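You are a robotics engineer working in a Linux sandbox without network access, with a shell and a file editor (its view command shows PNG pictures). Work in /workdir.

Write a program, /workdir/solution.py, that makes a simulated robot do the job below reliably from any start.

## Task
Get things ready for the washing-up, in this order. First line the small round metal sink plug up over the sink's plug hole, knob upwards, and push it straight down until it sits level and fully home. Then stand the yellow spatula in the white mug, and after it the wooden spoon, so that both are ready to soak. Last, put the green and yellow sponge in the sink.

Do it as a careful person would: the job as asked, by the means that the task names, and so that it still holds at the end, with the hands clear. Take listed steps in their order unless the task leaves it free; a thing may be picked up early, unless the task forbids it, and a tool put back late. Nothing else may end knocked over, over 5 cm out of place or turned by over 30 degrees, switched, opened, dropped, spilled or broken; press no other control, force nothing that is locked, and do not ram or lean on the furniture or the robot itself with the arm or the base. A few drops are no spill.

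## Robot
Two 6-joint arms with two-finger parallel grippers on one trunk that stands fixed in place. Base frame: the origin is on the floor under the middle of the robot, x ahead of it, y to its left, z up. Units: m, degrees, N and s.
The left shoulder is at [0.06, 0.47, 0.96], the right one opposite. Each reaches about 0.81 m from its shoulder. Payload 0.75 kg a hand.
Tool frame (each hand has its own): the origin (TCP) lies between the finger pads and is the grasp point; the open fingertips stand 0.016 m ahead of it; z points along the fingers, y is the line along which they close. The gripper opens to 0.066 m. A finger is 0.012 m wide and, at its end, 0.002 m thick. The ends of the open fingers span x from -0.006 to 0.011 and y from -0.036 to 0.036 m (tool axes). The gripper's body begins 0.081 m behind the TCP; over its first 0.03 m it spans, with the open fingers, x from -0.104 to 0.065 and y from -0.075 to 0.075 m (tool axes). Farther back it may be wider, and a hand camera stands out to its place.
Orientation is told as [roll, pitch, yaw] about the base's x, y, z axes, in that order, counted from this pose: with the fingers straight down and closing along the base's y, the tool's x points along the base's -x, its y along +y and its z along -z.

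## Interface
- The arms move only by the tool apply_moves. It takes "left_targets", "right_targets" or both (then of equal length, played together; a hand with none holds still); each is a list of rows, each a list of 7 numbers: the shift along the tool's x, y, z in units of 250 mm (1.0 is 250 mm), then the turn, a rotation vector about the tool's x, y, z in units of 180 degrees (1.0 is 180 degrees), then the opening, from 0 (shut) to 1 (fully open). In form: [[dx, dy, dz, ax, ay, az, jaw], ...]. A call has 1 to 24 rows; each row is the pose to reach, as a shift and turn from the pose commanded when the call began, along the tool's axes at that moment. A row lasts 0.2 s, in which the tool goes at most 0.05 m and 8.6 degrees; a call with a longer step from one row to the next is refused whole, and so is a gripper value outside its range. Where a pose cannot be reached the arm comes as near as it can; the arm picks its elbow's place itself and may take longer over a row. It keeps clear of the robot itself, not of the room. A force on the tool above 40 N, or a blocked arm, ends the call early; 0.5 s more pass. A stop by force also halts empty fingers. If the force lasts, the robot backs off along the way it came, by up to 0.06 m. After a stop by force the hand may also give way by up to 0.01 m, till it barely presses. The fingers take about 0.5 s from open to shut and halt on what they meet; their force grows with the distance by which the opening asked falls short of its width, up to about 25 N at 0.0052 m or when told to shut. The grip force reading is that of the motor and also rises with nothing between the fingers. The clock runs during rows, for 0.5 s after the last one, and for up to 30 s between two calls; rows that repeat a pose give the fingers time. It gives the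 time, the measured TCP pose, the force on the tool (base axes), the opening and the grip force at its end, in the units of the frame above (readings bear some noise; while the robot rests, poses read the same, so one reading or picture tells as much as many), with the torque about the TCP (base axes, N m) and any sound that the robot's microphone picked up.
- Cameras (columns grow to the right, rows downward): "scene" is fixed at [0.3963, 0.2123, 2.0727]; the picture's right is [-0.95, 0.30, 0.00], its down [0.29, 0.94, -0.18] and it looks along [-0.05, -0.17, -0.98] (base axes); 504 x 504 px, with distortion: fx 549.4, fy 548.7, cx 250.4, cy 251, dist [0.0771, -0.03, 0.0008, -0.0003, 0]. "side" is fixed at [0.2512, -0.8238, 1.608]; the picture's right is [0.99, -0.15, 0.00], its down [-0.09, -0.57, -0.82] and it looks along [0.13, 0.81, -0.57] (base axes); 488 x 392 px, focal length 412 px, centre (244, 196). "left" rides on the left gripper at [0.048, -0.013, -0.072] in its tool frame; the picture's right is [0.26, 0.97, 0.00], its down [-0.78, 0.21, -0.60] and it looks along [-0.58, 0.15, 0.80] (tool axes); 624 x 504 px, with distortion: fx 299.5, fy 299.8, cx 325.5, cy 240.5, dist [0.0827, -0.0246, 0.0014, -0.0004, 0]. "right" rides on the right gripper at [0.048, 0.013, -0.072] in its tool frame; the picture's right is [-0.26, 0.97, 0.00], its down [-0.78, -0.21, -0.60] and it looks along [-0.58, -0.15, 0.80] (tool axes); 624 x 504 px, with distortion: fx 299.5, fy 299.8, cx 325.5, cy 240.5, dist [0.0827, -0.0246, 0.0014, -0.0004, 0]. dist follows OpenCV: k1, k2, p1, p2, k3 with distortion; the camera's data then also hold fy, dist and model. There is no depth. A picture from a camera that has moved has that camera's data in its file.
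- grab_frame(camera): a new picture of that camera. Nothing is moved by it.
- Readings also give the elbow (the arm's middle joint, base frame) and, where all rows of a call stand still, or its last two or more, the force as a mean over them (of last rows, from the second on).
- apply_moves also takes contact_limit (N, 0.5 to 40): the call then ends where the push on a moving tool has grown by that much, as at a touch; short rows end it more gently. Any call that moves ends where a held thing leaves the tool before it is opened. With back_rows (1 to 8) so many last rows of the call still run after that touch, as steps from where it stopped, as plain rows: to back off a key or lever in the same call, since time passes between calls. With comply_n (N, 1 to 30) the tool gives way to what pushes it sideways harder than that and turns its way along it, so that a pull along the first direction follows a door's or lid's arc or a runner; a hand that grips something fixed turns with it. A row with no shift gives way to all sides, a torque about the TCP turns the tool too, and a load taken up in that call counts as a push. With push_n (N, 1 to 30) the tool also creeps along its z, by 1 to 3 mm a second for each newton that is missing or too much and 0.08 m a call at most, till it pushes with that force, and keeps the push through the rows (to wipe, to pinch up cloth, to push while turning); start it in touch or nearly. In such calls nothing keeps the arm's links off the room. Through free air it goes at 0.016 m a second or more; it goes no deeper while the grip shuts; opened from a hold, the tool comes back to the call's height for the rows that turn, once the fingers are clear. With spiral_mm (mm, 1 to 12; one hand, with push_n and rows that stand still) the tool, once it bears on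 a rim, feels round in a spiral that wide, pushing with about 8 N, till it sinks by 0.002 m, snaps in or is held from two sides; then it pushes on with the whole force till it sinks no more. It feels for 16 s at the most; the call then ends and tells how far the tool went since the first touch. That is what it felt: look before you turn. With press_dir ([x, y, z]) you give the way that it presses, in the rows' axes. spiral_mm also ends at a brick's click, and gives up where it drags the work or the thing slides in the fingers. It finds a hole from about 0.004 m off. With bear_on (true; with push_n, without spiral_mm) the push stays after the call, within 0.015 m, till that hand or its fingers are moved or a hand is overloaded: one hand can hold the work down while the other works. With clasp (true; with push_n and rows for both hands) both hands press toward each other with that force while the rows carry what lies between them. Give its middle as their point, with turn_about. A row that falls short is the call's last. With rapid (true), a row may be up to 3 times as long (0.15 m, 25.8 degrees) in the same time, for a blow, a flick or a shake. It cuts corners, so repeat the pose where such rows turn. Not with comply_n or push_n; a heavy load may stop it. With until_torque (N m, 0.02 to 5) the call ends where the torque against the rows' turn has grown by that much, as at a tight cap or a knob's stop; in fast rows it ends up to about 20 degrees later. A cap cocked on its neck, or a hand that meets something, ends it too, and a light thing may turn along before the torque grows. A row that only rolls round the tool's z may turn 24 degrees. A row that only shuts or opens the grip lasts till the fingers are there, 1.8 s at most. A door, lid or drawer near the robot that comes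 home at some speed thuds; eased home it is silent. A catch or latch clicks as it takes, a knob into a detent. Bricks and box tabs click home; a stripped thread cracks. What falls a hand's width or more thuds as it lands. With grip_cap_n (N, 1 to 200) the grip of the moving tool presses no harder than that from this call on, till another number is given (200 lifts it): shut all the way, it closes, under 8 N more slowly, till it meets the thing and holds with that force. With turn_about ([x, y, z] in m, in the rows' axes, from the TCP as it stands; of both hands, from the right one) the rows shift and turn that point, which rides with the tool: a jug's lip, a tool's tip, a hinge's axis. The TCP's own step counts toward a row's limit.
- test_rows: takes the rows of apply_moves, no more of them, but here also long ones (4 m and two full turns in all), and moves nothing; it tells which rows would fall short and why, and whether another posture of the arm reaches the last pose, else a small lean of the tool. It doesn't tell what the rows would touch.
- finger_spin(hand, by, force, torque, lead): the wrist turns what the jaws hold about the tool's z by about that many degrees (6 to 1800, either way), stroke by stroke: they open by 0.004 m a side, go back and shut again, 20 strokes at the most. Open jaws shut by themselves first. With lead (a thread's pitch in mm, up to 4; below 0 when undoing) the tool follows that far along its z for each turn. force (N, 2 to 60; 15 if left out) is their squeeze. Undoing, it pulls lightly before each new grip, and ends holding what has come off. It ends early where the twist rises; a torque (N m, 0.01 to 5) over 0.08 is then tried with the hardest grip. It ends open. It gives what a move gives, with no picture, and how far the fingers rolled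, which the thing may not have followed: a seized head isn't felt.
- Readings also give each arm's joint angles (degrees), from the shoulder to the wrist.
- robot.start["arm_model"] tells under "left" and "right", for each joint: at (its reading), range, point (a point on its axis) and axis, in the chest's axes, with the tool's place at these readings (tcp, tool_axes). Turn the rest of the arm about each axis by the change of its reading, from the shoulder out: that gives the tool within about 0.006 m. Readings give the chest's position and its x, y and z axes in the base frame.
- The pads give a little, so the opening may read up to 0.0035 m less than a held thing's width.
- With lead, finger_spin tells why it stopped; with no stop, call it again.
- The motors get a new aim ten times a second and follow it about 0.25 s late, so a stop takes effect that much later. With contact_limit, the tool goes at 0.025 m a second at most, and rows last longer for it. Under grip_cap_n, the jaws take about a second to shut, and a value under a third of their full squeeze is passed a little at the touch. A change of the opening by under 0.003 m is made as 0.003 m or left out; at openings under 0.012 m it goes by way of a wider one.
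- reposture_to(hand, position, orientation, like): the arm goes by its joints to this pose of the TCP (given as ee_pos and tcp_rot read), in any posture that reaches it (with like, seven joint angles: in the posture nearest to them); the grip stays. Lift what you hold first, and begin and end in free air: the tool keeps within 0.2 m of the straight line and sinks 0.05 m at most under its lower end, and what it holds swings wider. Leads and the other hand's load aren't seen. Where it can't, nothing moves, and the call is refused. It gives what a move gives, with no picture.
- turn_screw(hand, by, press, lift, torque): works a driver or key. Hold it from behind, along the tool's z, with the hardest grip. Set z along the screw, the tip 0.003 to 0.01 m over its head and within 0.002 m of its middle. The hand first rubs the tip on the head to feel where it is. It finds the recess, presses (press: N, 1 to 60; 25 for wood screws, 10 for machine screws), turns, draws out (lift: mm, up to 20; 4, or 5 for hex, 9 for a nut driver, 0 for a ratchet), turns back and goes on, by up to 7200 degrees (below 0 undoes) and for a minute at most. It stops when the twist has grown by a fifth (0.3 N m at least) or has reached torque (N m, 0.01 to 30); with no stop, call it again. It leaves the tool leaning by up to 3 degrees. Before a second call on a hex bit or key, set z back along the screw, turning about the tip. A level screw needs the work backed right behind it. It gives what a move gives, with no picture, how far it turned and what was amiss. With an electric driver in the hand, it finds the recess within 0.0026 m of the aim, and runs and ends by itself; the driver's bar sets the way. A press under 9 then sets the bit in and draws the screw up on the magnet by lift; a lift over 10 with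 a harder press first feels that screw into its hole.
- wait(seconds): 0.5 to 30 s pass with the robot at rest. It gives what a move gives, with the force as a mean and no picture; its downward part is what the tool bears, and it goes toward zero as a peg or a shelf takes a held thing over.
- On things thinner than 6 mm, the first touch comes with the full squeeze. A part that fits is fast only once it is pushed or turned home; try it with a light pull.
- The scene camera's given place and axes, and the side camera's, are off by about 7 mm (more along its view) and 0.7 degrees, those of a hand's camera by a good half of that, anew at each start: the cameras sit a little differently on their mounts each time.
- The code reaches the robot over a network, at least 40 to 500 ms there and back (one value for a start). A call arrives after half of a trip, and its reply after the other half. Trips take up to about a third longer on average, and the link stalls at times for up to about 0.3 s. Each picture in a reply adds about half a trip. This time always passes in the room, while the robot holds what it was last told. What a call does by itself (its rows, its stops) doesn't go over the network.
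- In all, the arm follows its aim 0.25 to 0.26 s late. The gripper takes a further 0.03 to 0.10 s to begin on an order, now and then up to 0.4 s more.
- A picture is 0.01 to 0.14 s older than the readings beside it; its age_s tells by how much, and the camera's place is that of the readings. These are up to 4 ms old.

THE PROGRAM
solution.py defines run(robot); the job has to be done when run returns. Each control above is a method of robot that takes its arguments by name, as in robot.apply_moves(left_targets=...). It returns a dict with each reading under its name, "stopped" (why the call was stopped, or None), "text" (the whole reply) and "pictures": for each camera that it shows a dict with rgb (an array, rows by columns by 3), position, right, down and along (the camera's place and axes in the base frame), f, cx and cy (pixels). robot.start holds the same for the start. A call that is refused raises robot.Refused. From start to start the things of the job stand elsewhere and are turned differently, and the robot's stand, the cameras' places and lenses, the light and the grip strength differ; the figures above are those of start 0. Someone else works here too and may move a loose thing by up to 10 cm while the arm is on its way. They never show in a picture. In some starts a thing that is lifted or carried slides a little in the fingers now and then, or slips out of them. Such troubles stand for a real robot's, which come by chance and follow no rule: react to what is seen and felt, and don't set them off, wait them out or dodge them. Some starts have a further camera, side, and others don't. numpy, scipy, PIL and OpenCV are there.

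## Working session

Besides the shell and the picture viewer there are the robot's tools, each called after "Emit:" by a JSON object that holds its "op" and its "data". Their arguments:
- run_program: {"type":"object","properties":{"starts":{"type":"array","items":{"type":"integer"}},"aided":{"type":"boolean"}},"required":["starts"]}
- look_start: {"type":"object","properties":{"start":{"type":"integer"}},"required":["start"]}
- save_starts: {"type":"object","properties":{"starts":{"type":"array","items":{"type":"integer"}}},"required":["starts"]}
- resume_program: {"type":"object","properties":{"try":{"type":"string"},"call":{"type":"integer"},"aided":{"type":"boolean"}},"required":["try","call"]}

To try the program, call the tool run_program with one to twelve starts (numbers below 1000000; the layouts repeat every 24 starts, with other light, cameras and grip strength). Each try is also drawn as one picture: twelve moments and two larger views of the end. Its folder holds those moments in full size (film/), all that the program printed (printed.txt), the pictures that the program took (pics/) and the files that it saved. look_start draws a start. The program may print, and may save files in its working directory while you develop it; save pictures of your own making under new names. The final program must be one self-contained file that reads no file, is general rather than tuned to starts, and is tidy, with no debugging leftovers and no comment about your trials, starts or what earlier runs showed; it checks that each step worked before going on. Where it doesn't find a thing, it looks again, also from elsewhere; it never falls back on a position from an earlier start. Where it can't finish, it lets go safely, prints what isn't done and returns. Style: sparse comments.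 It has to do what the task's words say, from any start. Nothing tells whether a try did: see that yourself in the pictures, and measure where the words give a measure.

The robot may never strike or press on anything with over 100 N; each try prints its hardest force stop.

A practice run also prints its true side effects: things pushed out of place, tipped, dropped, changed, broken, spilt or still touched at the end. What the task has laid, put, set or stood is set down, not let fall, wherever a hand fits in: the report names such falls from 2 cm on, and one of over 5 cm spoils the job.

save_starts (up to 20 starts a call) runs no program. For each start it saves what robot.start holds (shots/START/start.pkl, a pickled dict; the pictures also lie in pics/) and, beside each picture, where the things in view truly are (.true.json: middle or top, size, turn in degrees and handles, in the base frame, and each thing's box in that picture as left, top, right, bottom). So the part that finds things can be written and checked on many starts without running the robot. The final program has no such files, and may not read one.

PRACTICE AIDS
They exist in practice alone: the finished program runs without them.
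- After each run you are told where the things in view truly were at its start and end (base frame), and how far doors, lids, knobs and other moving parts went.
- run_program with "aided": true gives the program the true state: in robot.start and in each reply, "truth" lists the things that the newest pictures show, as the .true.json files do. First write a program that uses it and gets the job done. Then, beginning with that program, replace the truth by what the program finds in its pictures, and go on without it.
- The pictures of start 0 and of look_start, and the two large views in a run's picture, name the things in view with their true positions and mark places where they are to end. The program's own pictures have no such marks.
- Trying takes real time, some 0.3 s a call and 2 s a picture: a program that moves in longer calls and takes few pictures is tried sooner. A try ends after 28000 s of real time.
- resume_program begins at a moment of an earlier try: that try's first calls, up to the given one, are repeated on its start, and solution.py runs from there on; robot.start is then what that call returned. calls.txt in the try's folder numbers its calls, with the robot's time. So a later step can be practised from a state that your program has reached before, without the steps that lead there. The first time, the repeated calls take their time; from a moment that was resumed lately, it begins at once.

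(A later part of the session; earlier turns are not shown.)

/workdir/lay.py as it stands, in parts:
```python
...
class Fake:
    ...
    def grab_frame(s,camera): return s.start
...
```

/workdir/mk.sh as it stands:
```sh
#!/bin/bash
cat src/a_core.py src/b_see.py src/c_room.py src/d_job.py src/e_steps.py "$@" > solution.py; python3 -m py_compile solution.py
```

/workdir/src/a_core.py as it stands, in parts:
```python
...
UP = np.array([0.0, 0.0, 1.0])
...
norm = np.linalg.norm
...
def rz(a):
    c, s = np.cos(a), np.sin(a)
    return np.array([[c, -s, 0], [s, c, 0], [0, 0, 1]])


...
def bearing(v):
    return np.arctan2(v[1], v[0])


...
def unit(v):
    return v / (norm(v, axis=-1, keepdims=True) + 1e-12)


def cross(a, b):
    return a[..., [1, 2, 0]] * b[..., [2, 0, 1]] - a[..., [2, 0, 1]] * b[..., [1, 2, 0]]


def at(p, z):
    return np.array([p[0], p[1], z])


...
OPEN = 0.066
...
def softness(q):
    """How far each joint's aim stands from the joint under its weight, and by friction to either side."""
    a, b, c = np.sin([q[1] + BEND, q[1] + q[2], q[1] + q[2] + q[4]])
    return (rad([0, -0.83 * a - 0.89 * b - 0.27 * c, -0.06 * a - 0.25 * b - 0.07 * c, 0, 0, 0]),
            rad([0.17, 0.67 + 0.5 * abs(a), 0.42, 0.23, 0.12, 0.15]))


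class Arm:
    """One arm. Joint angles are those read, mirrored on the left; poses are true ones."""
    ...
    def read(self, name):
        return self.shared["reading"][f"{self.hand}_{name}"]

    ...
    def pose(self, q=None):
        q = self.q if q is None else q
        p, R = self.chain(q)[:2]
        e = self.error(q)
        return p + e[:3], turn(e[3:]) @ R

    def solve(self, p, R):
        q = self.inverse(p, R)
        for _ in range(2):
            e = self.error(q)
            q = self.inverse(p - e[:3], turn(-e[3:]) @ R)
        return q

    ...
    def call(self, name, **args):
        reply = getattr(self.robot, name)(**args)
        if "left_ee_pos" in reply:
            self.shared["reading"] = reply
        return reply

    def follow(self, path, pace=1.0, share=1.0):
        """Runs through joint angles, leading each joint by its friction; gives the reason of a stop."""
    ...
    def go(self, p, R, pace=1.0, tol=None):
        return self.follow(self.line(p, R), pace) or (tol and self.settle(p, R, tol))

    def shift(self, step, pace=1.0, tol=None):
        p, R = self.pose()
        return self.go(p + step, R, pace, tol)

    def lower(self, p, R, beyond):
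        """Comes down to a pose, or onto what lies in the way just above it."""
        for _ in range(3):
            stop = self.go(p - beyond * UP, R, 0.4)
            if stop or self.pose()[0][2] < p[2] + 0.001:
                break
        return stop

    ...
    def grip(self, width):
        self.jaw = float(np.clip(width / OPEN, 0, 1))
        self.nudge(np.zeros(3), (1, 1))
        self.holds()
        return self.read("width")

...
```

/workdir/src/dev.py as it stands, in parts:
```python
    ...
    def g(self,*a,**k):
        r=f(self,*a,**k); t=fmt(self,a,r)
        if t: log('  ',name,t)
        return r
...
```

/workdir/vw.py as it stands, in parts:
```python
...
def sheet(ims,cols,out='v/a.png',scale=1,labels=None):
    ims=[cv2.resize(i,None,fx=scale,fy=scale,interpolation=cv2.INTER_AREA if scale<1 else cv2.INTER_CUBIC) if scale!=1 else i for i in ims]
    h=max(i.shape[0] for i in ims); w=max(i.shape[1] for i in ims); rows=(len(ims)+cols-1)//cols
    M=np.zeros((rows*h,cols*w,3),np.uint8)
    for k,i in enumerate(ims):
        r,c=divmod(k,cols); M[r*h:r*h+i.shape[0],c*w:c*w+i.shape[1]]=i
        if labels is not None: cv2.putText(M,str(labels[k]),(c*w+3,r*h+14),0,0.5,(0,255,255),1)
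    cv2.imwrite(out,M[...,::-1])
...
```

```bash
cd /workdir && cat > src/exp11.py <<'E'
def run(robot):
    sh={'reading':robot.start}
    R=Arm.__new__(Arm); R.robot,R.hand,R.shared=robot,'right',sh
    R.side=-1;R.sign=np.ones(6);R.shoulder=np.array([0.06,-0.47,0.96]);R.lead=np.zeros(6);R.jaw=1.0;R.fixes=[];R.thing=None
    def tr():
        r=robot.grab_frame(camera='right'); return [t for t in r['truth'] if t['name']=='sponge'][0]
    def yaw(t):
        c=np.array(t['corners']); d=[c[1]-c[0],c[2]-c[1]]; d=max(d,key=lambda v:norm(v[:2])); return bearing(d)%np.pi
    R.lead=np.array([0,1,1,0,0,0])*softness(R.q)[1]
    p0,E0=R.pose(); t0=tr(); base=p0-0.0014*np.array([1,-0.4,0])-at(t0['centre'],0); y0=yaw(t0)
    for name in ('wiggle','along','fast','twist')*3:
        t=tr(); c=at(t['centre'],0); p=base+c; E=rz(yaw(t)-y0)@E0; y=unit(at(E[:,1],0)); x=cross(y,UP)
        R.go(p+0.02*UP,E,0.5); R.go(p-0.005*UP,E,0.4,0.0008)
        for k in (0.012,0.019,0.027,0.037): R.go(p-k*UP,E,0.4)
        R.jaw=0.0; R.call('apply_moves',right_targets=[[0]*7]*4,grip_cap_n=7); w=R.read('width')
        R.shift(0.03*UP,0.5); w2=R.read('width'); home=base+at(t0['centre'],0)+0.012*np.array([1,0,0]); R.go(home-0.007*UP,E0,0.5); R.go(home-0.038*UP,E0,0.4); R.grip(OPEN); p,E=R.pose(); g=tr(); out=[]
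        y=unit(at(E[:,1],0)); x=cross(y,UP)
        for k in (1,2,3):
            b=p+0.015*k*UP
            if name=='wiggle':
                a=0.0015*(k+1)
                R.follow([R.solve(b-0.015*(1-t)*UP+a*np.sin(2*np.pi*t)*y,E) for t in np.arange(1,9)/8],0.15)
            if name=='along': R.go(b-0.017*k*x,E,0.4)
            if name=='fast':
                if k<3: continue
                R.go(b,E,1.0)
            if name=='twist': R.follow([R.solve(b-0.015*(1-t)*UP+0.006*np.sin(2*np.pi*t)*x,E) for t in np.arange(1,9)/8],0.15)
            h=tr(); out.append((round((h['centre'][2]-0.926)*1000),round((h['top_z']-0.942)*1000)))
        R.shift(0.025*UP,0.5); h=tr()
        print(name,w,w2,out,'end',np.round((np.array(h['centre'])-g['centre'])*1000))
        if h['top_z']>0.95: break
E
./mk.sh src/dev.py src/exp11.py
```

```text
(no output)
```

Emit:
{"op": "resume_program", "data": {"try": "014_start2", "call": 226, "aided": true}}

```text
start 2: the program ran to its end; ended at 364 s after 23 calls; force stops 0; side effects: sponge is still touched; picture: runs/018_start2/film.png
truly, at the start (base frame, m): plug middle [0.323, -0.105, 0.923], turned 161.0 degrees; kitchen sink plug hole top [0.623, -0.211, 0.74], turned -90.0 degrees; spatula middle [0.418, 0.352, 0.913], turned -173.0 degrees; mug middle [0.496, 0.236, 0.957], turned -102.0 degrees; wooden spoon middle [0.33, 0.15, 0.918], turned -90.0 degrees; sponge middle [0.324, -0.269, 0.926]; sink bowl inside top [0.593, -0.211, 0.74], turned -90.0 degrees; kettle switch middle [0.573, 0.212, 0.948], turned to 0.0 degrees (shut 0.0, open 14.0); kettle lid middle [0.671, 0.264, 1.125], turned to -0.0 degrees (shut 0.0, open 82.0)
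truly, at the end (base frame, m): plug middle [0.621, -0.213, 0.753], turned 132.0 degrees; kitchen sink plug hole top [0.623, -0.211, 0.74], turned -90.0 degrees; spatula middle [0.534, 0.251, 1.011], turned -6.0 degrees; mug middle [0.496, 0.236, 0.957], turned -102.0 degrees; wooden spoon middle [0.458, 0.253, 1.064], turned -1.0 degrees; sponge middle [0.334, -0.272, 1.004]; sink bowl inside top [0.593, -0.211, 0.74], turned -90.0 degrees
truly, parts that move: kettle switch turns from 0 (shut) to 14 (open) degrees: 0 at the start, 0 to 0 on the way, 0 at the end; kettle lid turns from 0 (shut) to 82 (open) degrees: -0 at the start, -0 to -0 on the way, -0 at the end
wiggle 0.0477 0.0462 [(23, 34), (38, 49), (53, 64)] end [-1.  1. 68.]
```

```bash
cd /workdir && ls runs/018_start2/pics runs/018_start2/film; cut -c1-150 runs/018_start2/log.txt; python3 - <<'E'
from vw import *
fs=sorted(glob.glob('runs/018_start2/pics/*right.png'))[-6:]
sheet([cv2.imread(f)[...,::-1] for f in fs],6,scale=0.33)
E
```

```text
runs/018_start2/film:
00_334s.png
01_334s.png
02_334s.png
03_352s.png
04_352s.png
05_352s.png
06_352s.png
07_352s.png
08_352s.png
09_364s.png
10_364s.png
11_364s.png

runs/018_start2/pics:
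265_right.json
265_right.png
266_right.json
266_right.png
280_right.json
280_right.png
282_right.json
282_right.png
284_right.json
284_right.png
286_right.json
286_right.png
288_right.json
288_right.png
    mv r 337.2 n 1 to [ 0.3248 -0.2694  0.9913] err [ 1.6  0.3 -1.3] 0.1 q [ 33 -10 115   8  65 -52] F [ 3  1 -7] w 0.0657 
    mv r 338.8 n 1 to [ 0.3216 -0.269   0.9677] err [-1.6  0.8  0.2] 0.3 q [ 33  -9 119   9  61 -52] F [-1 -2  4] w 0.0657 
    mv r 340.1 n 1 to [ 0.3234 -0.2698  0.9676] err [ 0.2 -0.1  0. ] 0.2 q [ 32  -9 119   9  61 -53] F [-6 -2  0] w 0.0657 
    mv r 341.3 n 1 to [ 0.322  -0.2714  0.9593] err [-1.2 -1.6 -1.3] 0.5 q [ 33  -8 120   8  59 -52] F [1 0 7] w 0.0657 
    mv r 342.5 n 1 to [ 0.3232 -0.2688  0.9552] err [-0.   1.   1.6] 0.2 q [ 33  -8 120   9  58 -52] F [0 1 7] w 0.0657 
    mv r 343.7 n 1 to [ 0.3237 -0.2697  0.9474] err [0.5 0.1 1.8] 0.2 q [ 33  -7 121   9  57 -53] F [1 1 9] w 0.066 
    mv r 344.9 n 1 to [ 0.3237 -0.2691  0.9338] err [ 0.5  0.6 -1.8] 0.4 q [ 33  -6 122  10  54 -54] F [1 0 6] w 0.066 
    mv r 349.5 n 2 to [ 0.3235 -0.2688  0.9617] err [ 0.6 -0.5  0.3] 0.3 q [ 33  -8 119   9  60 -53] F [ 0  2 -8] w 0.0462 
    mv r 350.7 n 1 to [ 0.3347 -0.2699  0.9676] err [-0.6 -0.1  2. ] 0.4 q [ 31  -7 117   9  60 -54] F [-11  -4  -3] w 0.0462 
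    mv r 352.4 n 2 to [ 0.3349 -0.2707  0.9334] err [-0.4 -1.  -1.1] 0.4 q [ 31  -4 121  10  54 -55] F [0 1 7] w 0.0462 
   grip right (0.066,) -> 0.066 force 0.0
    mv r 356.5 n 8 to [ 0.336  -0.2716  0.9477] err [ 1.4 -0.7 -0.2] 0.4 q [ 31  -5 119   9  57 -54] F [11  6 -1] w 0.066 
    mv r 359.5 n 8 to [ 0.3334 -0.2713  0.9623] err [-1.3 -0.5 -0.7] 0.5 q [ 31  -6 117   9  61 -54] F [ 8  5 -2] w 0.066 
    mv r 362.2 n 8 to [ 0.335  -0.2707  0.9776] err [ 0.3  0.2 -0.4] 0.2 q [ 31  -7 115   9  63 -53] F [12  6  0] w 0.066 
    mv r 363.8 n 1 to [ 0.3347 -0.2704  1.0023] err [-0.2  0.3 -0.3] 0.2 q [ 31  -9 112   8  68 -52] F [ 3  0 -9] w 0.066 
```

View /workdir/v/a.png

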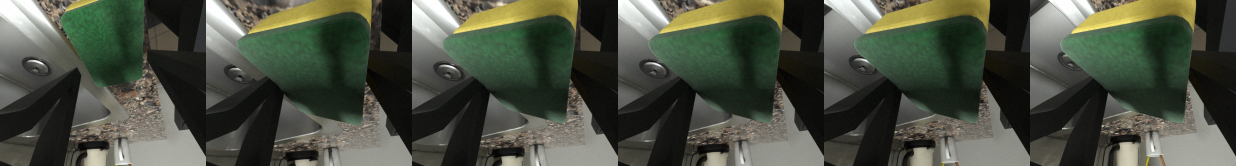

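```bash
cd /workdir && python3 - <<'E'
s=open('src/exp11.py').read()
a=s.index("    for name in (")
s=s[:a]+'''    for depth,cap in ((0.024,4),(0.029,4),(0.024,6))*4:
        t=tr(); c=at(t['centre'],0); p=base+c; E=rz(yaw(t)-y0)@E0
        R.go(p+0.01*UP,E,0.5); R.go(p-0.005*UP,E,0.4,0.0008)
        for k in (0.012,0.018,depth): R.go(p-k*UP,E,0.4)
        z0=R.pose()[0][2]; a=tr()
        R.jaw=0.0; R.call('apply_moves',right_targets=[[0]*7]*6,grip_cap_n=cap); w=R.read('width')
        R.shift(0.06*UP,1.0); R.shift(np.array([0.08,0.05,0]),1.0); w2=R.read('width'); b=tr(); dz=R.pose()[0][2]-z0
        home=base+at(t0['centre'],0)+0.008*np.array([1,0,0]); R.go(at(home,z0+0.03),E0,1.0); R.go(at(home,z0-0.001),E0,0.4); R.grip(OPEN); p,E=R.pose(); g=tr(); out=[]
        f=lambda h,d=0:(round((h['centre'][2]-0.926-d)*1000),round((h['top_z']-0.942-d)*1000))
        for k in (1,2):
            R.go(p+0.015*k*UP,E,0.4); out.append(f(tr()))
        R.shift(0.025*UP,0.5); h=tr()
        print(depth,cap,'z %.4f'%z0,f(a),w,w2,'held',f(b,dz),'open',f(g),out,'end',f(h))
        if h['top_z']>0.95: break
'''
open('src/exp11.py','w').write(s)
E
./mk.sh src/dev.py src/exp11.py
```

```text
(no output)
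```

Emit:
{"op": "resume_program", "data": {"try": "014_start2", "call": 226, "aided": true}}

```text
start 2: the program ran to its end; ended at 363 s after 27 calls; force stops 0; side effects: sponge is still touched; picture: runs/019_start2/film.png
truly, at the start (base frame, m): plug middle [0.323, -0.105, 0.923], turned 161.0 degrees; kitchen sink plug hole top [0.623, -0.211, 0.74], turned -90.0 degrees; spatula middle [0.418, 0.352, 0.913], turned -173.0 degrees; mug middle [0.496, 0.236, 0.957], turned -102.0 degrees; wooden spoon middle [0.33, 0.15, 0.918], turned -90.0 degrees; sponge middle [0.324, -0.269, 0.926]; sink bowl inside top [0.593, -0.211, 0.74], turned -90.0 degrees; kettle switch middle [0.573, 0.212, 0.948], turned to 0.0 degrees (shut 0.0, open 14.0); kettle lid middle [0.671, 0.264, 1.125], turned to -0.0 degrees (shut 0.0, open 82.0)
truly, at the end (base frame, m): plug middle [0.621, -0.213, 0.753], turned 132.0 degrees; kitchen sink plug hole top [0.623, -0.211, 0.74], turned -90.0 degrees; spatula middle [0.534, 0.251, 1.011], turned -6.0 degrees; mug middle [0.496, 0.236, 0.957], turned -102.0 degrees; wooden spoon middle [0.458, 0.253, 1.064], turned -1.0 degrees; sponge middle [0.324, -0.262, 0.961]; sink bowl inside top [0.593, -0.211, 0.74], turned -90.0 degrees
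truly, parts that move: kettle switch turns from 0 (shut) to 14 (open) degrees: 0 at the start, 0 to 0 on the way, 0 at the end; kettle lid turns from 0 (shut) to 82 (open) degrees: -0 at the start, -0 to -0 on the way, -0 at the end; tap spout turns from 0 (shut) to 60 (open) degrees: 0 at the start, 0 to 0 on the way, 0 at the end; tap lever turns from 0 (shut) to 40 (open) degrees: 0 at the start, 0 to 0 on the way, 0 at the end
0.024 4 z 0.9482 (0, 0) 0.0543 0.0513 held (-1, 0) open (1, 2) [(3, 6), (12, 23)] end (35, 46)
```

```bash
cd /workdir && python3 - <<'E'
from vw import *
fs=sorted(glob.glob('runs/019_start2/pics/*right.png'))[-6:]
sheet([cv2.imread(f)[...,::-1] for f in fs],3,scale=0.6)
E
tail -5 runs/019_start2/log.txt | cut -c1-150
```

```text
    mv r 357.6 n 1 to [ 0.3305 -0.2689  0.9492] err [-0.7  0.9  1.9] 0.6 q [ 32  -6 120   9  57 -54] F [0 2 6] w 0.0513 
   grip right (0.066,) -> 0.066 force 0.0
    mv r 360.3 n 1 to [ 0.3316 -0.2703  0.9636] err [ 1.4 -0.9 -0.1] 0.4 q [ 32  -7 117   9  60 -54] F [ 1  2 -9] w 0.066 
    mv r 361.7 n 1 to [ 0.3298 -0.2679  0.979 ] err [-0.4  1.5  0.3] 0.3 q [ 32  -8 116   9  63 -53] F [ 1  1 -8] w 0.066 
    mv r 363.3 n 1 to [ 0.3313 -0.268   1.0035] err [ 1.5 -0.1 -0.5] 0.3 q [ 32  -9 112   8  68 -52] F [ 2  1 -8] w 0.066 
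```

View /workdir/v/a.png

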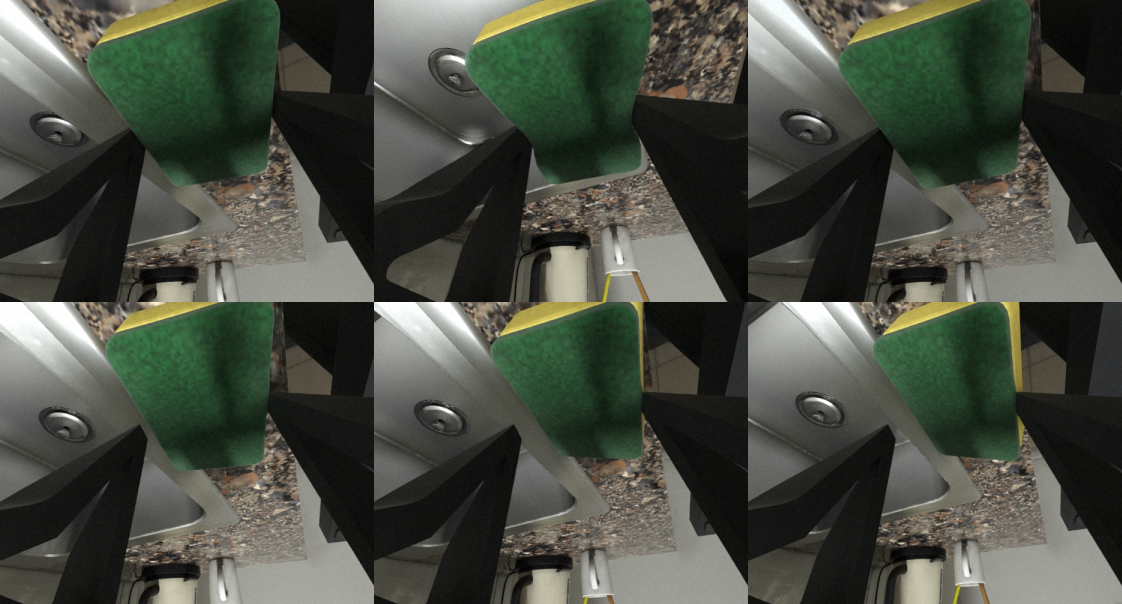

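```bash
cd /workdir && python3 - <<'E'
s=open('src/exp11.py').read()
a=s.index("    for depth,cap in (")
s=s[:a]+'''    f=lambda h,d=0:(round((h['centre'][2]-0.926-d)*1000),round((h['top_z']-0.942-d)*1000))
    for depth,width in ((0.027,0.066),(0.027,0.061),(0.027,0.061),(0.034,0.061),(0.027,0.058),(0.034,0.058),(0.027,0.055),(0.034,0.055)):
        t=tr(); c=at(t['centre'],0); p=base+c; E=rz(yaw(t)-y0)@E0
        R.go(p+0.01*UP,E,0.5); R.go(p-0.005*UP,E,0.4,0.0008)
        for k in (0.012,0.018,depth): R.go(p-k*UP,E,0.4)
        z0=R.pose()[0][2]; a=tr()
        w=R.grip(width); F=R.read('grip_force'); b=a; dz=0
        if width<0.065:
            R.shift(0.04*UP,1.0); b=tr(); dz=R.pose()[0][2]-z0
            home=base+at(t0['centre'],0)+0.008*np.array([1,0,0]); R.go(at(home,z0+0.03),E0,1.0); R.lower(at(home,z0),E0,0.001)
        R.grip(OPEN); p,E=R.pose(); g=tr(); out=[]
        for k in (1,2):
            R.go(p+0.015*k*UP,E,0.4); out.append(f(tr()))
        if out[-1][1]>2:
            R.call('apply_moves',right_targets=[[0,d/0.25,0,0,0,0,1] for d in (0.02,-0.02,0.02,-0.02,0,0)],rapid=True); out.append(('shaken',f(tr())))
        R.shift(0.025*UP,0.5); h=tr()
        print(depth,width,'z %.4f'%z0,f(a),w,F,'held',f(b,dz),'open',f(g),out,'end',f(h))
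        if h['top_z']>0.95: break
'''
open('src/exp11.py','w').write(s)
E
./mk.sh src/dev.py src/exp11.py
```

```text
(no output)
```

Emit:
{"op": "resume_program", "data": {"try": "014_start2", "call": 226, "aided": true}}

```text
start 2: the program ran to its end; ended at 373 s after 42 calls; force stops 0; side effects: sponge is still touched; picture: runs/020_start2/film.png
truly, at the start (base frame, m): plug middle [0.323, -0.105, 0.923], turned 161.0 degrees; kitchen sink plug hole top [0.623, -0.211, 0.74], turned -90.0 degrees; spatula middle [0.418, 0.352, 0.913], turned -173.0 degrees; mug middle [0.496, 0.236, 0.957], turned -102.0 degrees; wooden spoon middle [0.33, 0.15, 0.918], turned -90.0 degrees; sponge middle [0.324, -0.269, 0.926]; sink bowl inside top [0.593, -0.211, 0.74], turned -90.0 degrees; kettle switch middle [0.573, 0.212, 0.948], turned to 0.0 degrees (shut 0.0, open 14.0); kettle lid middle [0.671, 0.264, 1.125], turned to -0.0 degrees (shut 0.0, open 82.0)
truly, at the end (base frame, m): plug middle [0.621, -0.213, 0.753], turned 132.0 degrees; kitchen sink plug hole top [0.623, -0.211, 0.74], turned -90.0 degrees; spatula middle [0.534, 0.251, 1.011], turned -6.0 degrees; mug middle [0.496, 0.236, 0.957], turned -102.0 degrees; wooden spoon middle [0.458, 0.253, 1.064], turned -1.0 degrees; sponge middle [0.325, -0.267, 0.956]; sink bowl inside top [0.593, -0.211, 0.74], turned -90.0 degrees
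truly, parts that move: kettle switch turns from 0 (shut) to 14 (open) degrees: 0 at the start, 0 to 0 on the way, 0 at the end; kettle lid turns from 0 (shut) to 82 (open) degrees: -0 at the start, -0 to -0 on the way, -0 at the end
0.027 0.066 z 0.9464 (0, 0) 0.0657 0.0 held (0, 0) open (0, 0) [(2, 4), (9, 18), ('shaken', (0, 0))] end (0, 0)
0.027 0.061 z 0.9464 (0, 0) 0.0612 0.5 held (0, 0) open (1, 2) [(2, 3), (8, 16), ('shaken', (10, 21))] end (30, 41)
```

```bash
cd /workdir && python3 - <<'E'
s=open('src/exp11.py').read()
a=s.index("    for depth,width in (")
s=s[:a]+'''    for depth,width,sg in ((0.027,0.058,1),(0.027,0.058,-1),(0.034,0.058,1),(0.034,0.058,-1),(0.027,0.052,1),(0.034,0.052,-1),(0.022,0.055,1),(0.022,0.055,-1)):
        t=tr(); c=at(t['centre'],0); p=base+c; E=rz(yaw(t)-y0)@E0
        R.go(p+0.01*UP,E,0.5); R.go(p-0.005*UP,E,0.4,0.0008)
        for k in (0.012,0.018,depth): R.go(p-k*UP,E,0.4)
        z0=R.pose()[0][2]; a=tr()
        w=R.grip(width); F=R.read('grip_force')
        R.shift(0.04*UP,1.0); b=tr(); dz=R.pose()[0][2]-z0
        home=base+at(t0['centre'],0)+0.008*np.array([1,0,0]); R.go(at(home,z0+0.03),E0,1.0); R.lower(at(home,z0),E0,0.001)
        R.grip(OPEN); p,E=R.pose(); g=tr(); out=[]; x=unit(cross(E[:,1],UP))*sg
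        for k in (0.03,0.065):
            R.go(p+k*x,E,0.4); h=tr(); out.append((f(h),round((np.array(h['centre'])-g['centre'])@x*1000),round(np.degrees(yaw(h)-yaw(g)))))
        R.shift(0.05*UP,0.5); h=tr()
        print(depth,width,'z %.4f'%z0,f(a),w,F,'held',f(b,dz),'open',f(g),out,'end',f(h))
        if h['top_z']>0.95: break
'''
open('src/exp11.py','w').write(s)
E
./mk.sh src/dev.py src/exp11.py
```

```text
(no output)
```

Emit:
{"op": "resume_program", "data": {"try": "014_start2", "call": 226, "aided": true}}

```text
start 2: the program ran to its end; ended at 362 s after 26 calls; force stops 0; side effects: sponge is still touched; picture: runs/021_start2/film.png
truly, at the start (base frame, m): plug middle [0.323, -0.105, 0.923], turned 161.0 degrees; kitchen sink plug hole top [0.623, -0.211, 0.74], turned -90.0 degrees; spatula middle [0.418, 0.352, 0.913], turned -173.0 degrees; mug middle [0.496, 0.236, 0.957], turned -102.0 degrees; wooden spoon middle [0.33, 0.15, 0.918], turned -90.0 degrees; sponge middle [0.324, -0.269, 0.926]; sink bowl inside top [0.593, -0.211, 0.74], turned -90.0 degrees; kettle switch middle [0.573, 0.212, 0.948], turned to 0.0 degrees (shut 0.0, open 14.0); kettle lid middle [0.671, 0.264, 1.125], turned to -0.0 degrees (shut 0.0, open 82.0)
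truly, at the end (base frame, m): plug middle [0.621, -0.213, 0.753], turned 132.0 degrees; kitchen sink plug hole top [0.623, -0.211, 0.74], turned -90.0 degrees; spatula middle [0.534, 0.251, 1.011], turned -6.0 degrees; mug middle [0.496, 0.236, 0.957], turned -102.0 degrees; wooden spoon middle [0.458, 0.253, 1.064], turned -1.0 degrees; sponge middle [0.334, -0.224, 0.971]; sink bowl inside top [0.593, -0.211, 0.74], turned -90.0 degrees
truly, parts that move: kettle switch turns from 0 (shut) to 14 (open) degrees: 0 at the start, 0 to 0 on the way, 0 at the end; kettle lid turns from 0 (shut) to 82 (open) degrees: -0 at the start, -0 to -0 on the way, -0 at the end
0.027 0.058 z 0.9452 (0, 0) 0.0567 2.6 held (0, 0) open (0, 0) [((1, 2), 10, -10), ((2, 2), 43, -11)] end (45, 53)
```

```bash
cd /workdir && python3 - <<'E'
s=open('src/exp11.py').read()
a=s.index("    for depth,width,sg in (")
s=s[:a]+'''    ims=[]
    def tr():
        r=robot.grab_frame(camera='right'); ims.append(r['pictures']['right']['rgb'][::3,::3,:3]); return [t for t in r['truth'] if t['name']=='sponge'][0]
    d=-0.004
    E=E0; y=unit(at(E[:,1],0)); p=base+at(t0['centre'],0)+d*y
    R.go(p-0.005*UP,E,0.4,0.0008); out=[]
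    for k in (0.012,0.018,0.024,0.030,0.036,0.041):
        R.go(p-k*UP,E,0.4); h=tr(); out.append((f(h),round((np.array(h['centre'])-t0['centre'])@y*1000),round(R.read('contact_force')[2])))
    print(out); out=[]
    for w in (0.058,0.05,0.04,0.022):
        R.grip(w); h=tr(); out.append((f(h),R.read('grip_force')))
    print(out); R.shift(0.04*UP); print(f(tr())); R.shift(-0.04*UP,0.4); R.grip(OPEN); R.shift(0.08*UP,0.4); print(f(tr()))
    cv2.imwrite('m.png',np.vstack([np.hstack(ims[:6]),np.hstack(ims[6:12])])[...,::-1])
'''
open('src/exp11.py','w').write(s)
E
./mk.sh src/dev.py src/exp11.py
```

```text
(no output)
```

Emit:
{"op": "resume_program", "data": {"try": "014_start2", "call": 226, "aided": true}}

```text
start 2: the program ran to its end; ended at 358 s after 28 calls; force stops 1, the hardest at 61 N; side effects: none; picture: runs/022_start2/film.png
truly, at the start (base frame, m): plug middle [0.323, -0.105, 0.923], turned 161.0 degrees; kitchen sink plug hole top [0.623, -0.211, 0.74], turned -90.0 degrees; spatula middle [0.418, 0.352, 0.913], turned -173.0 degrees; mug middle [0.496, 0.236, 0.957], turned -102.0 degrees; wooden spoon middle [0.33, 0.15, 0.918], turned -90.0 degrees; sponge middle [0.324, -0.269, 0.926]; sink bowl inside top [0.593, -0.211, 0.74], turned -90.0 degrees; kettle switch middle [0.573, 0.212, 0.948], turned to 0.0 degrees (shut 0.0, open 14.0); kettle lid middle [0.671, 0.264, 1.125], turned to -0.0 degrees (shut 0.0, open 82.0)
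truly, at the end (base frame, m): plug middle [0.621, -0.213, 0.753], turned 132.0 degrees; kitchen sink plug hole top [0.623, -0.211, 0.74], turned -90.0 degrees; spatula middle [0.534, 0.251, 1.011], turned -6.0 degrees; mug middle [0.496, 0.236, 0.957], turned -102.0 degrees; wooden spoon middle [0.458, 0.253, 1.064], turned -1.0 degrees; sponge middle [0.329, -0.272, 0.943]; sink bowl inside top [0.593, -0.211, 0.74], turned -90.0 degrees
truly, parts that move: kettle switch turns from 0 (shut) to 14 (open) degrees: 0 at the start, 0 to 0 on the way, 0 at the end; kettle lid turns from 0 (shut) to 82 (open) degrees: -0 at the start, -0 to -0 on the way, -0 at the end
[((0, 0), 0, 6), ((1, 1), 1, 8), ((1, 3), 1, 8), ((1, 5), 1, 10), ((10, 25), 4, 9), ((17, 33), 2, 6)]
[((17, 33), 0.1), ((17, 33), 0.2), ((17, 33), 1.3), ((17, 33), 6.3)]
(21, 37)
(17, 33)
```

View /workdir/runs/022_start2/m.png

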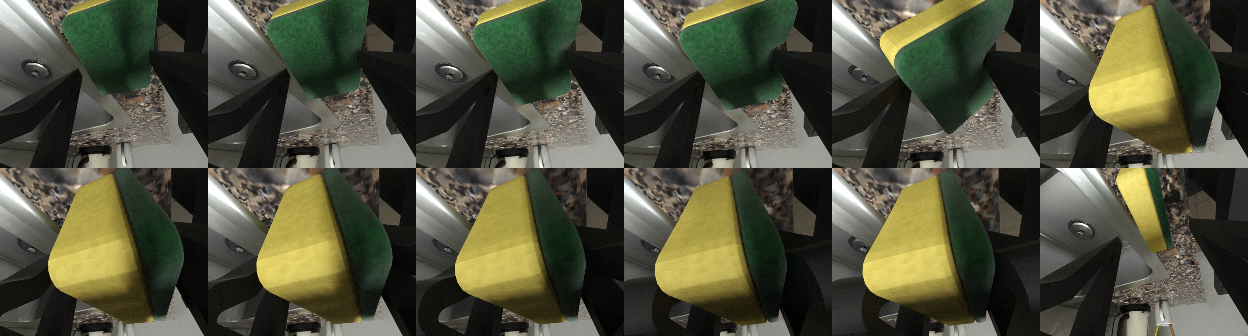

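```bash
cd /workdir && cut -c1-170 runs/022_start2/log.txt | tail -16; sed -n 226,260p runs/022_start2/calls.txt | tr '\n' ';'
```

```text
    mv r 343.7 n 1 to [ 0.326  -0.2694  0.9364] err [-1.2  1.  -0.1] 0.2 q [ 32  -6 122   9  55 -54] F [-2  2  9] w 0.066 
    mv r 345.1 n 1 to [ 0.3284 -0.2716  0.9293] err [ 1.3 -1.2 -2.3] 0.4 q [ 32  -5 122   9  54 -54] F [-1  0  6] w 0.0657 
   grip right (0.058,) -> 0.0579 force 0.1
   grip right (0.05,) -> 0.0498 force 0.2
   grip right (0.04,) -> 0.0402 force 1.3
      | stopped in row 2 (right hand): the held thing left the tool; the commanded pose is now the measured one
  STOP right 351.2 stopped in row 2 (right hand): the held thing left the tool; the commanded pose is now the measured one
   grip right (0.022,) -> 0.0249 force 6.3
      | stopped in row 2 (right hand): the held thing left the tool; the commanded pose is now the measured one
  STOP right 352.5 stopped in row 2 (right hand): the held thing left the tool; the commanded pose is now the measured one
    mv r 352.5 n 2 to [ 0.3281 -0.2723  0.9325] err [  0.6  -0.4 -35.6] 0.5 q [ 32  -5 122   9  55 -54] F [3 2 2] w 0.0234 stopped in row 2 (right hand): the held thing l
      | stopped in row 3 (right hand): the force on the tool passed its limit at 61 N (the readings are from after the stop); the commanded pose is now the measured one
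  STOP right 353.9 stopped in row 3 (right hand): the force on the tool passed its limit at 61 N (the readings are from after the stop); the commanded pose is now the mea
    mv r 353.9 n 2 to [ 0.3281 -0.2725  0.9282] err [-0.  -0.2 35.8] 1.1 q [ 32  -5 123  10  53 -55] F [-7 -4  0] w 0.0225 stopped in row 3 (right hand): the force on the
   grip right (0.066,) -> 0.066 force 0.1
    mv r 357.3 n 5 to [ 0.3302 -0.2727  1.0057] err [ 0.9  0.3 -3. ] 0.7 q [ 32 -10 112   8  68 -53] F [ 1  2 -8] w 0.066 
226 335.5 s wait;227 335.6 s grab_frame;228 336.9 s apply_moves;229 338.1 s apply_moves;230 338.2 s grab_frame;231 339.6 s apply_moves;232 339.7 s grab_frame;233 340.9 s apply_moves;234 341.1 s grab_frame;235 342.3 s apply_moves;236 342.4 s grab_frame;237 343.7 s apply_moves;238 343.8 s grab_frame;239 345.1 s apply_moves;240 345.2 s grab_frame;241 346.6 s apply_moves;242 346.7 s grab_frame;243 347.9 s apply_moves;244 348.0 s grab_frame;245 349.1 s apply_moves;246 349.2 s grab_frame;247 351.2 s apply_moves;248 351.3 s grab_frame;249 352.5 s apply_moves;250 352.6 s grab_frame;251 353.9 s apply_moves;252 355.1 s apply_moves;253 357.3 s apply_moves;254 357.4 s grab_frame;
```

```bash
cd /workdir && cat > src/exp11.py <<'E'
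def run(robot):
    sh={'reading':robot.start}
    R=Arm.__new__(Arm); R.robot,R.hand,R.shared=robot,'right',sh
    R.side=-1;R.sign=np.ones(6);R.shoulder=np.array([0.06,-0.47,0.96]);R.lead=np.zeros(6);R.jaw=1.0;R.fixes=[];R.thing=None
    def tr():
        r=robot.grab_frame(camera='scene'); t=[t for t in r['truth'] if t['name']=='sponge']
        if not t: r=robot.grab_frame(camera='right'); t=[t for t in r['truth'] if t['name']=='sponge']
        return t[0]
    def yaw(t):
        c=np.array(t['corners']); d=[c[1]-c[0],c[2]-c[1]]; d=max(d,key=lambda v:norm(v[:2])); return bearing(d)%np.pi
    def go(p,E,pace=0.5,tol=None):
        for _ in range(3):
            if not R.go(p,E,pace,tol): break
    f=lambda h,d=0:(round((h['centre'][2]-0.926-d)*1000),round((h['top_z']-0.942-d)*1000))
    R.lead=np.array([0,1,1,0,0,0])*softness(R.q)[1]
    p0,E0=R.pose(); t0=tr(); base=p0-0.0014*np.array([1,-0.4,0])-at(t0['centre'],0); y0=yaw(t0); home=base+np.array([0.335,-0.15,0])
    for d in (0.006,-0.006,0.003,-0.009,0.009,-0.003,0.0045):
        t=tr(); E=rz(yaw(t)-y0)@E0; y=unit(at(E[:,1],0)); p=base+at(t['centre'],0)+d*y
        go(p+0.04*UP,E); go(p-0.003*UP,E,0.4,0.001); R.lower(p-0.040*UP,E,0.0); a=tr(); F=R.read('contact_force')[2]
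        R.jaw=0.0; s=R.call('apply_moves',right_targets=[[0]*7]*4,grip_cap_n=12)['stopped']; w=R.read('width')
        go(p+0.02*UP,E); b=tr(); pb=R.pose()[0]; w2=R.read('width')
        go(home+0.02*UP,E0); go(home-0.039*UP,E0,0.4); R.grip(OPEN); go(home+0.04*UP,E0); c=tr()
        print(d,'start',f(t),'down',f(a),np.round((np.array(a['centre'])-t['centre'])[:2]*1000),F,'w',w,w2,bool(s),'held',f(b,pb[2]-p[2]+0.04),'end',f(c),np.round((np.array(c['centre'])+base-home)[:2]*1000))
        if f(c)[0]>20 or f(c)[0]<0: break
        if f(c)[0]>10:
            y=unit(at(E0[:,1],0)); go(home+0.04*UP+0.012*y,E0); go(home+0.005*UP+0.012*y,E0); go(home+0.005*UP-0.005*y,E0); go(home+0.004*UP+0.05*y,E0,0.5); go(home+0.05*UP+0.05*y,E0)
E
./mk.sh src/dev.py src/exp11.py
```

```text
(no output)
```

Emit:
{"op": "resume_program", "data": {"try": "014_start2", "call": 226, "aided": true}}

```text
start 2: the program ran to its end; ended at 421 s after 55 calls; force stops 0; side effects: sponge on the floor; picture: runs/023_start2/film.png
truly, at the start (base frame, m): plug middle [0.323, -0.105, 0.923], turned 161.0 degrees; kitchen sink plug hole top [0.623, -0.211, 0.74], turned -90.0 degrees; spatula middle [0.418, 0.352, 0.913], turned -173.0 degrees; mug middle [0.496, 0.236, 0.957], turned -102.0 degrees; wooden spoon middle [0.33, 0.15, 0.918], turned -90.0 degrees; sponge middle [0.324, -0.269, 0.926]; sink bowl inside top [0.593, -0.211, 0.74], turned -90.0 degrees; kettle switch middle [0.573, 0.212, 0.948], turned to 0.0 degrees (shut 0.0, open 14.0); kettle lid middle [0.671, 0.264, 1.125], turned to -0.0 degrees (shut 0.0, open 82.0)
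truly, at the end (base frame, m): plug middle [0.621, -0.213, 0.753], turned 132.0 degrees; kitchen sink plug hole top [0.623, -0.211, 0.74], turned -90.0 degrees; spatula middle [0.534, 0.251, 1.011], turned -6.0 degrees; mug middle [0.496, 0.236, 0.957], turned -102.0 degrees; wooden spoon middle [0.458, 0.253, 1.064], turned -1.0 degrees; sponge middle [0.347, -0.569, 0.033]; sink bowl inside top [0.593, -0.211, 0.74], turned -90.0 degrees; kettle switch middle [0.573, 0.212, 0.948], turned to 0.0 degrees (shut 0.0, open 14.0)
truly, parts that move: kettle switch turns from 0 (shut) to 14 (open) degrees: 0 at the start, 0 to 0 on the way, 0 at the end; kettle lid turns from 0 (shut) to 82 (open) degrees: -0 at the start, -0 to -0 on the way, -0 at the end; top kitchen unit drawer slides from 0 (shut) to 475 (open) mm: 0 at the start, 0 to 0 on the way, 0 at the end
0.006 start (0, 0) down (17, 33) [-1.  2.] 6.2 w 0.021 0.0198 False held (22, 40) end (17, 33) [3. 1.]
-0.006 start (0, 0) down (5, 32) [-14.   1.] 8.0 w 0.0369 0.0198 False held (0, 24) end (17, 33) [-5.  3.]
0.003 start (-883, -861) down (-893, -877) [5. 4.] 6.1 w 0.0 0.0 False held (-955, -939) end (-893, -877) [  12. -419.]
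```

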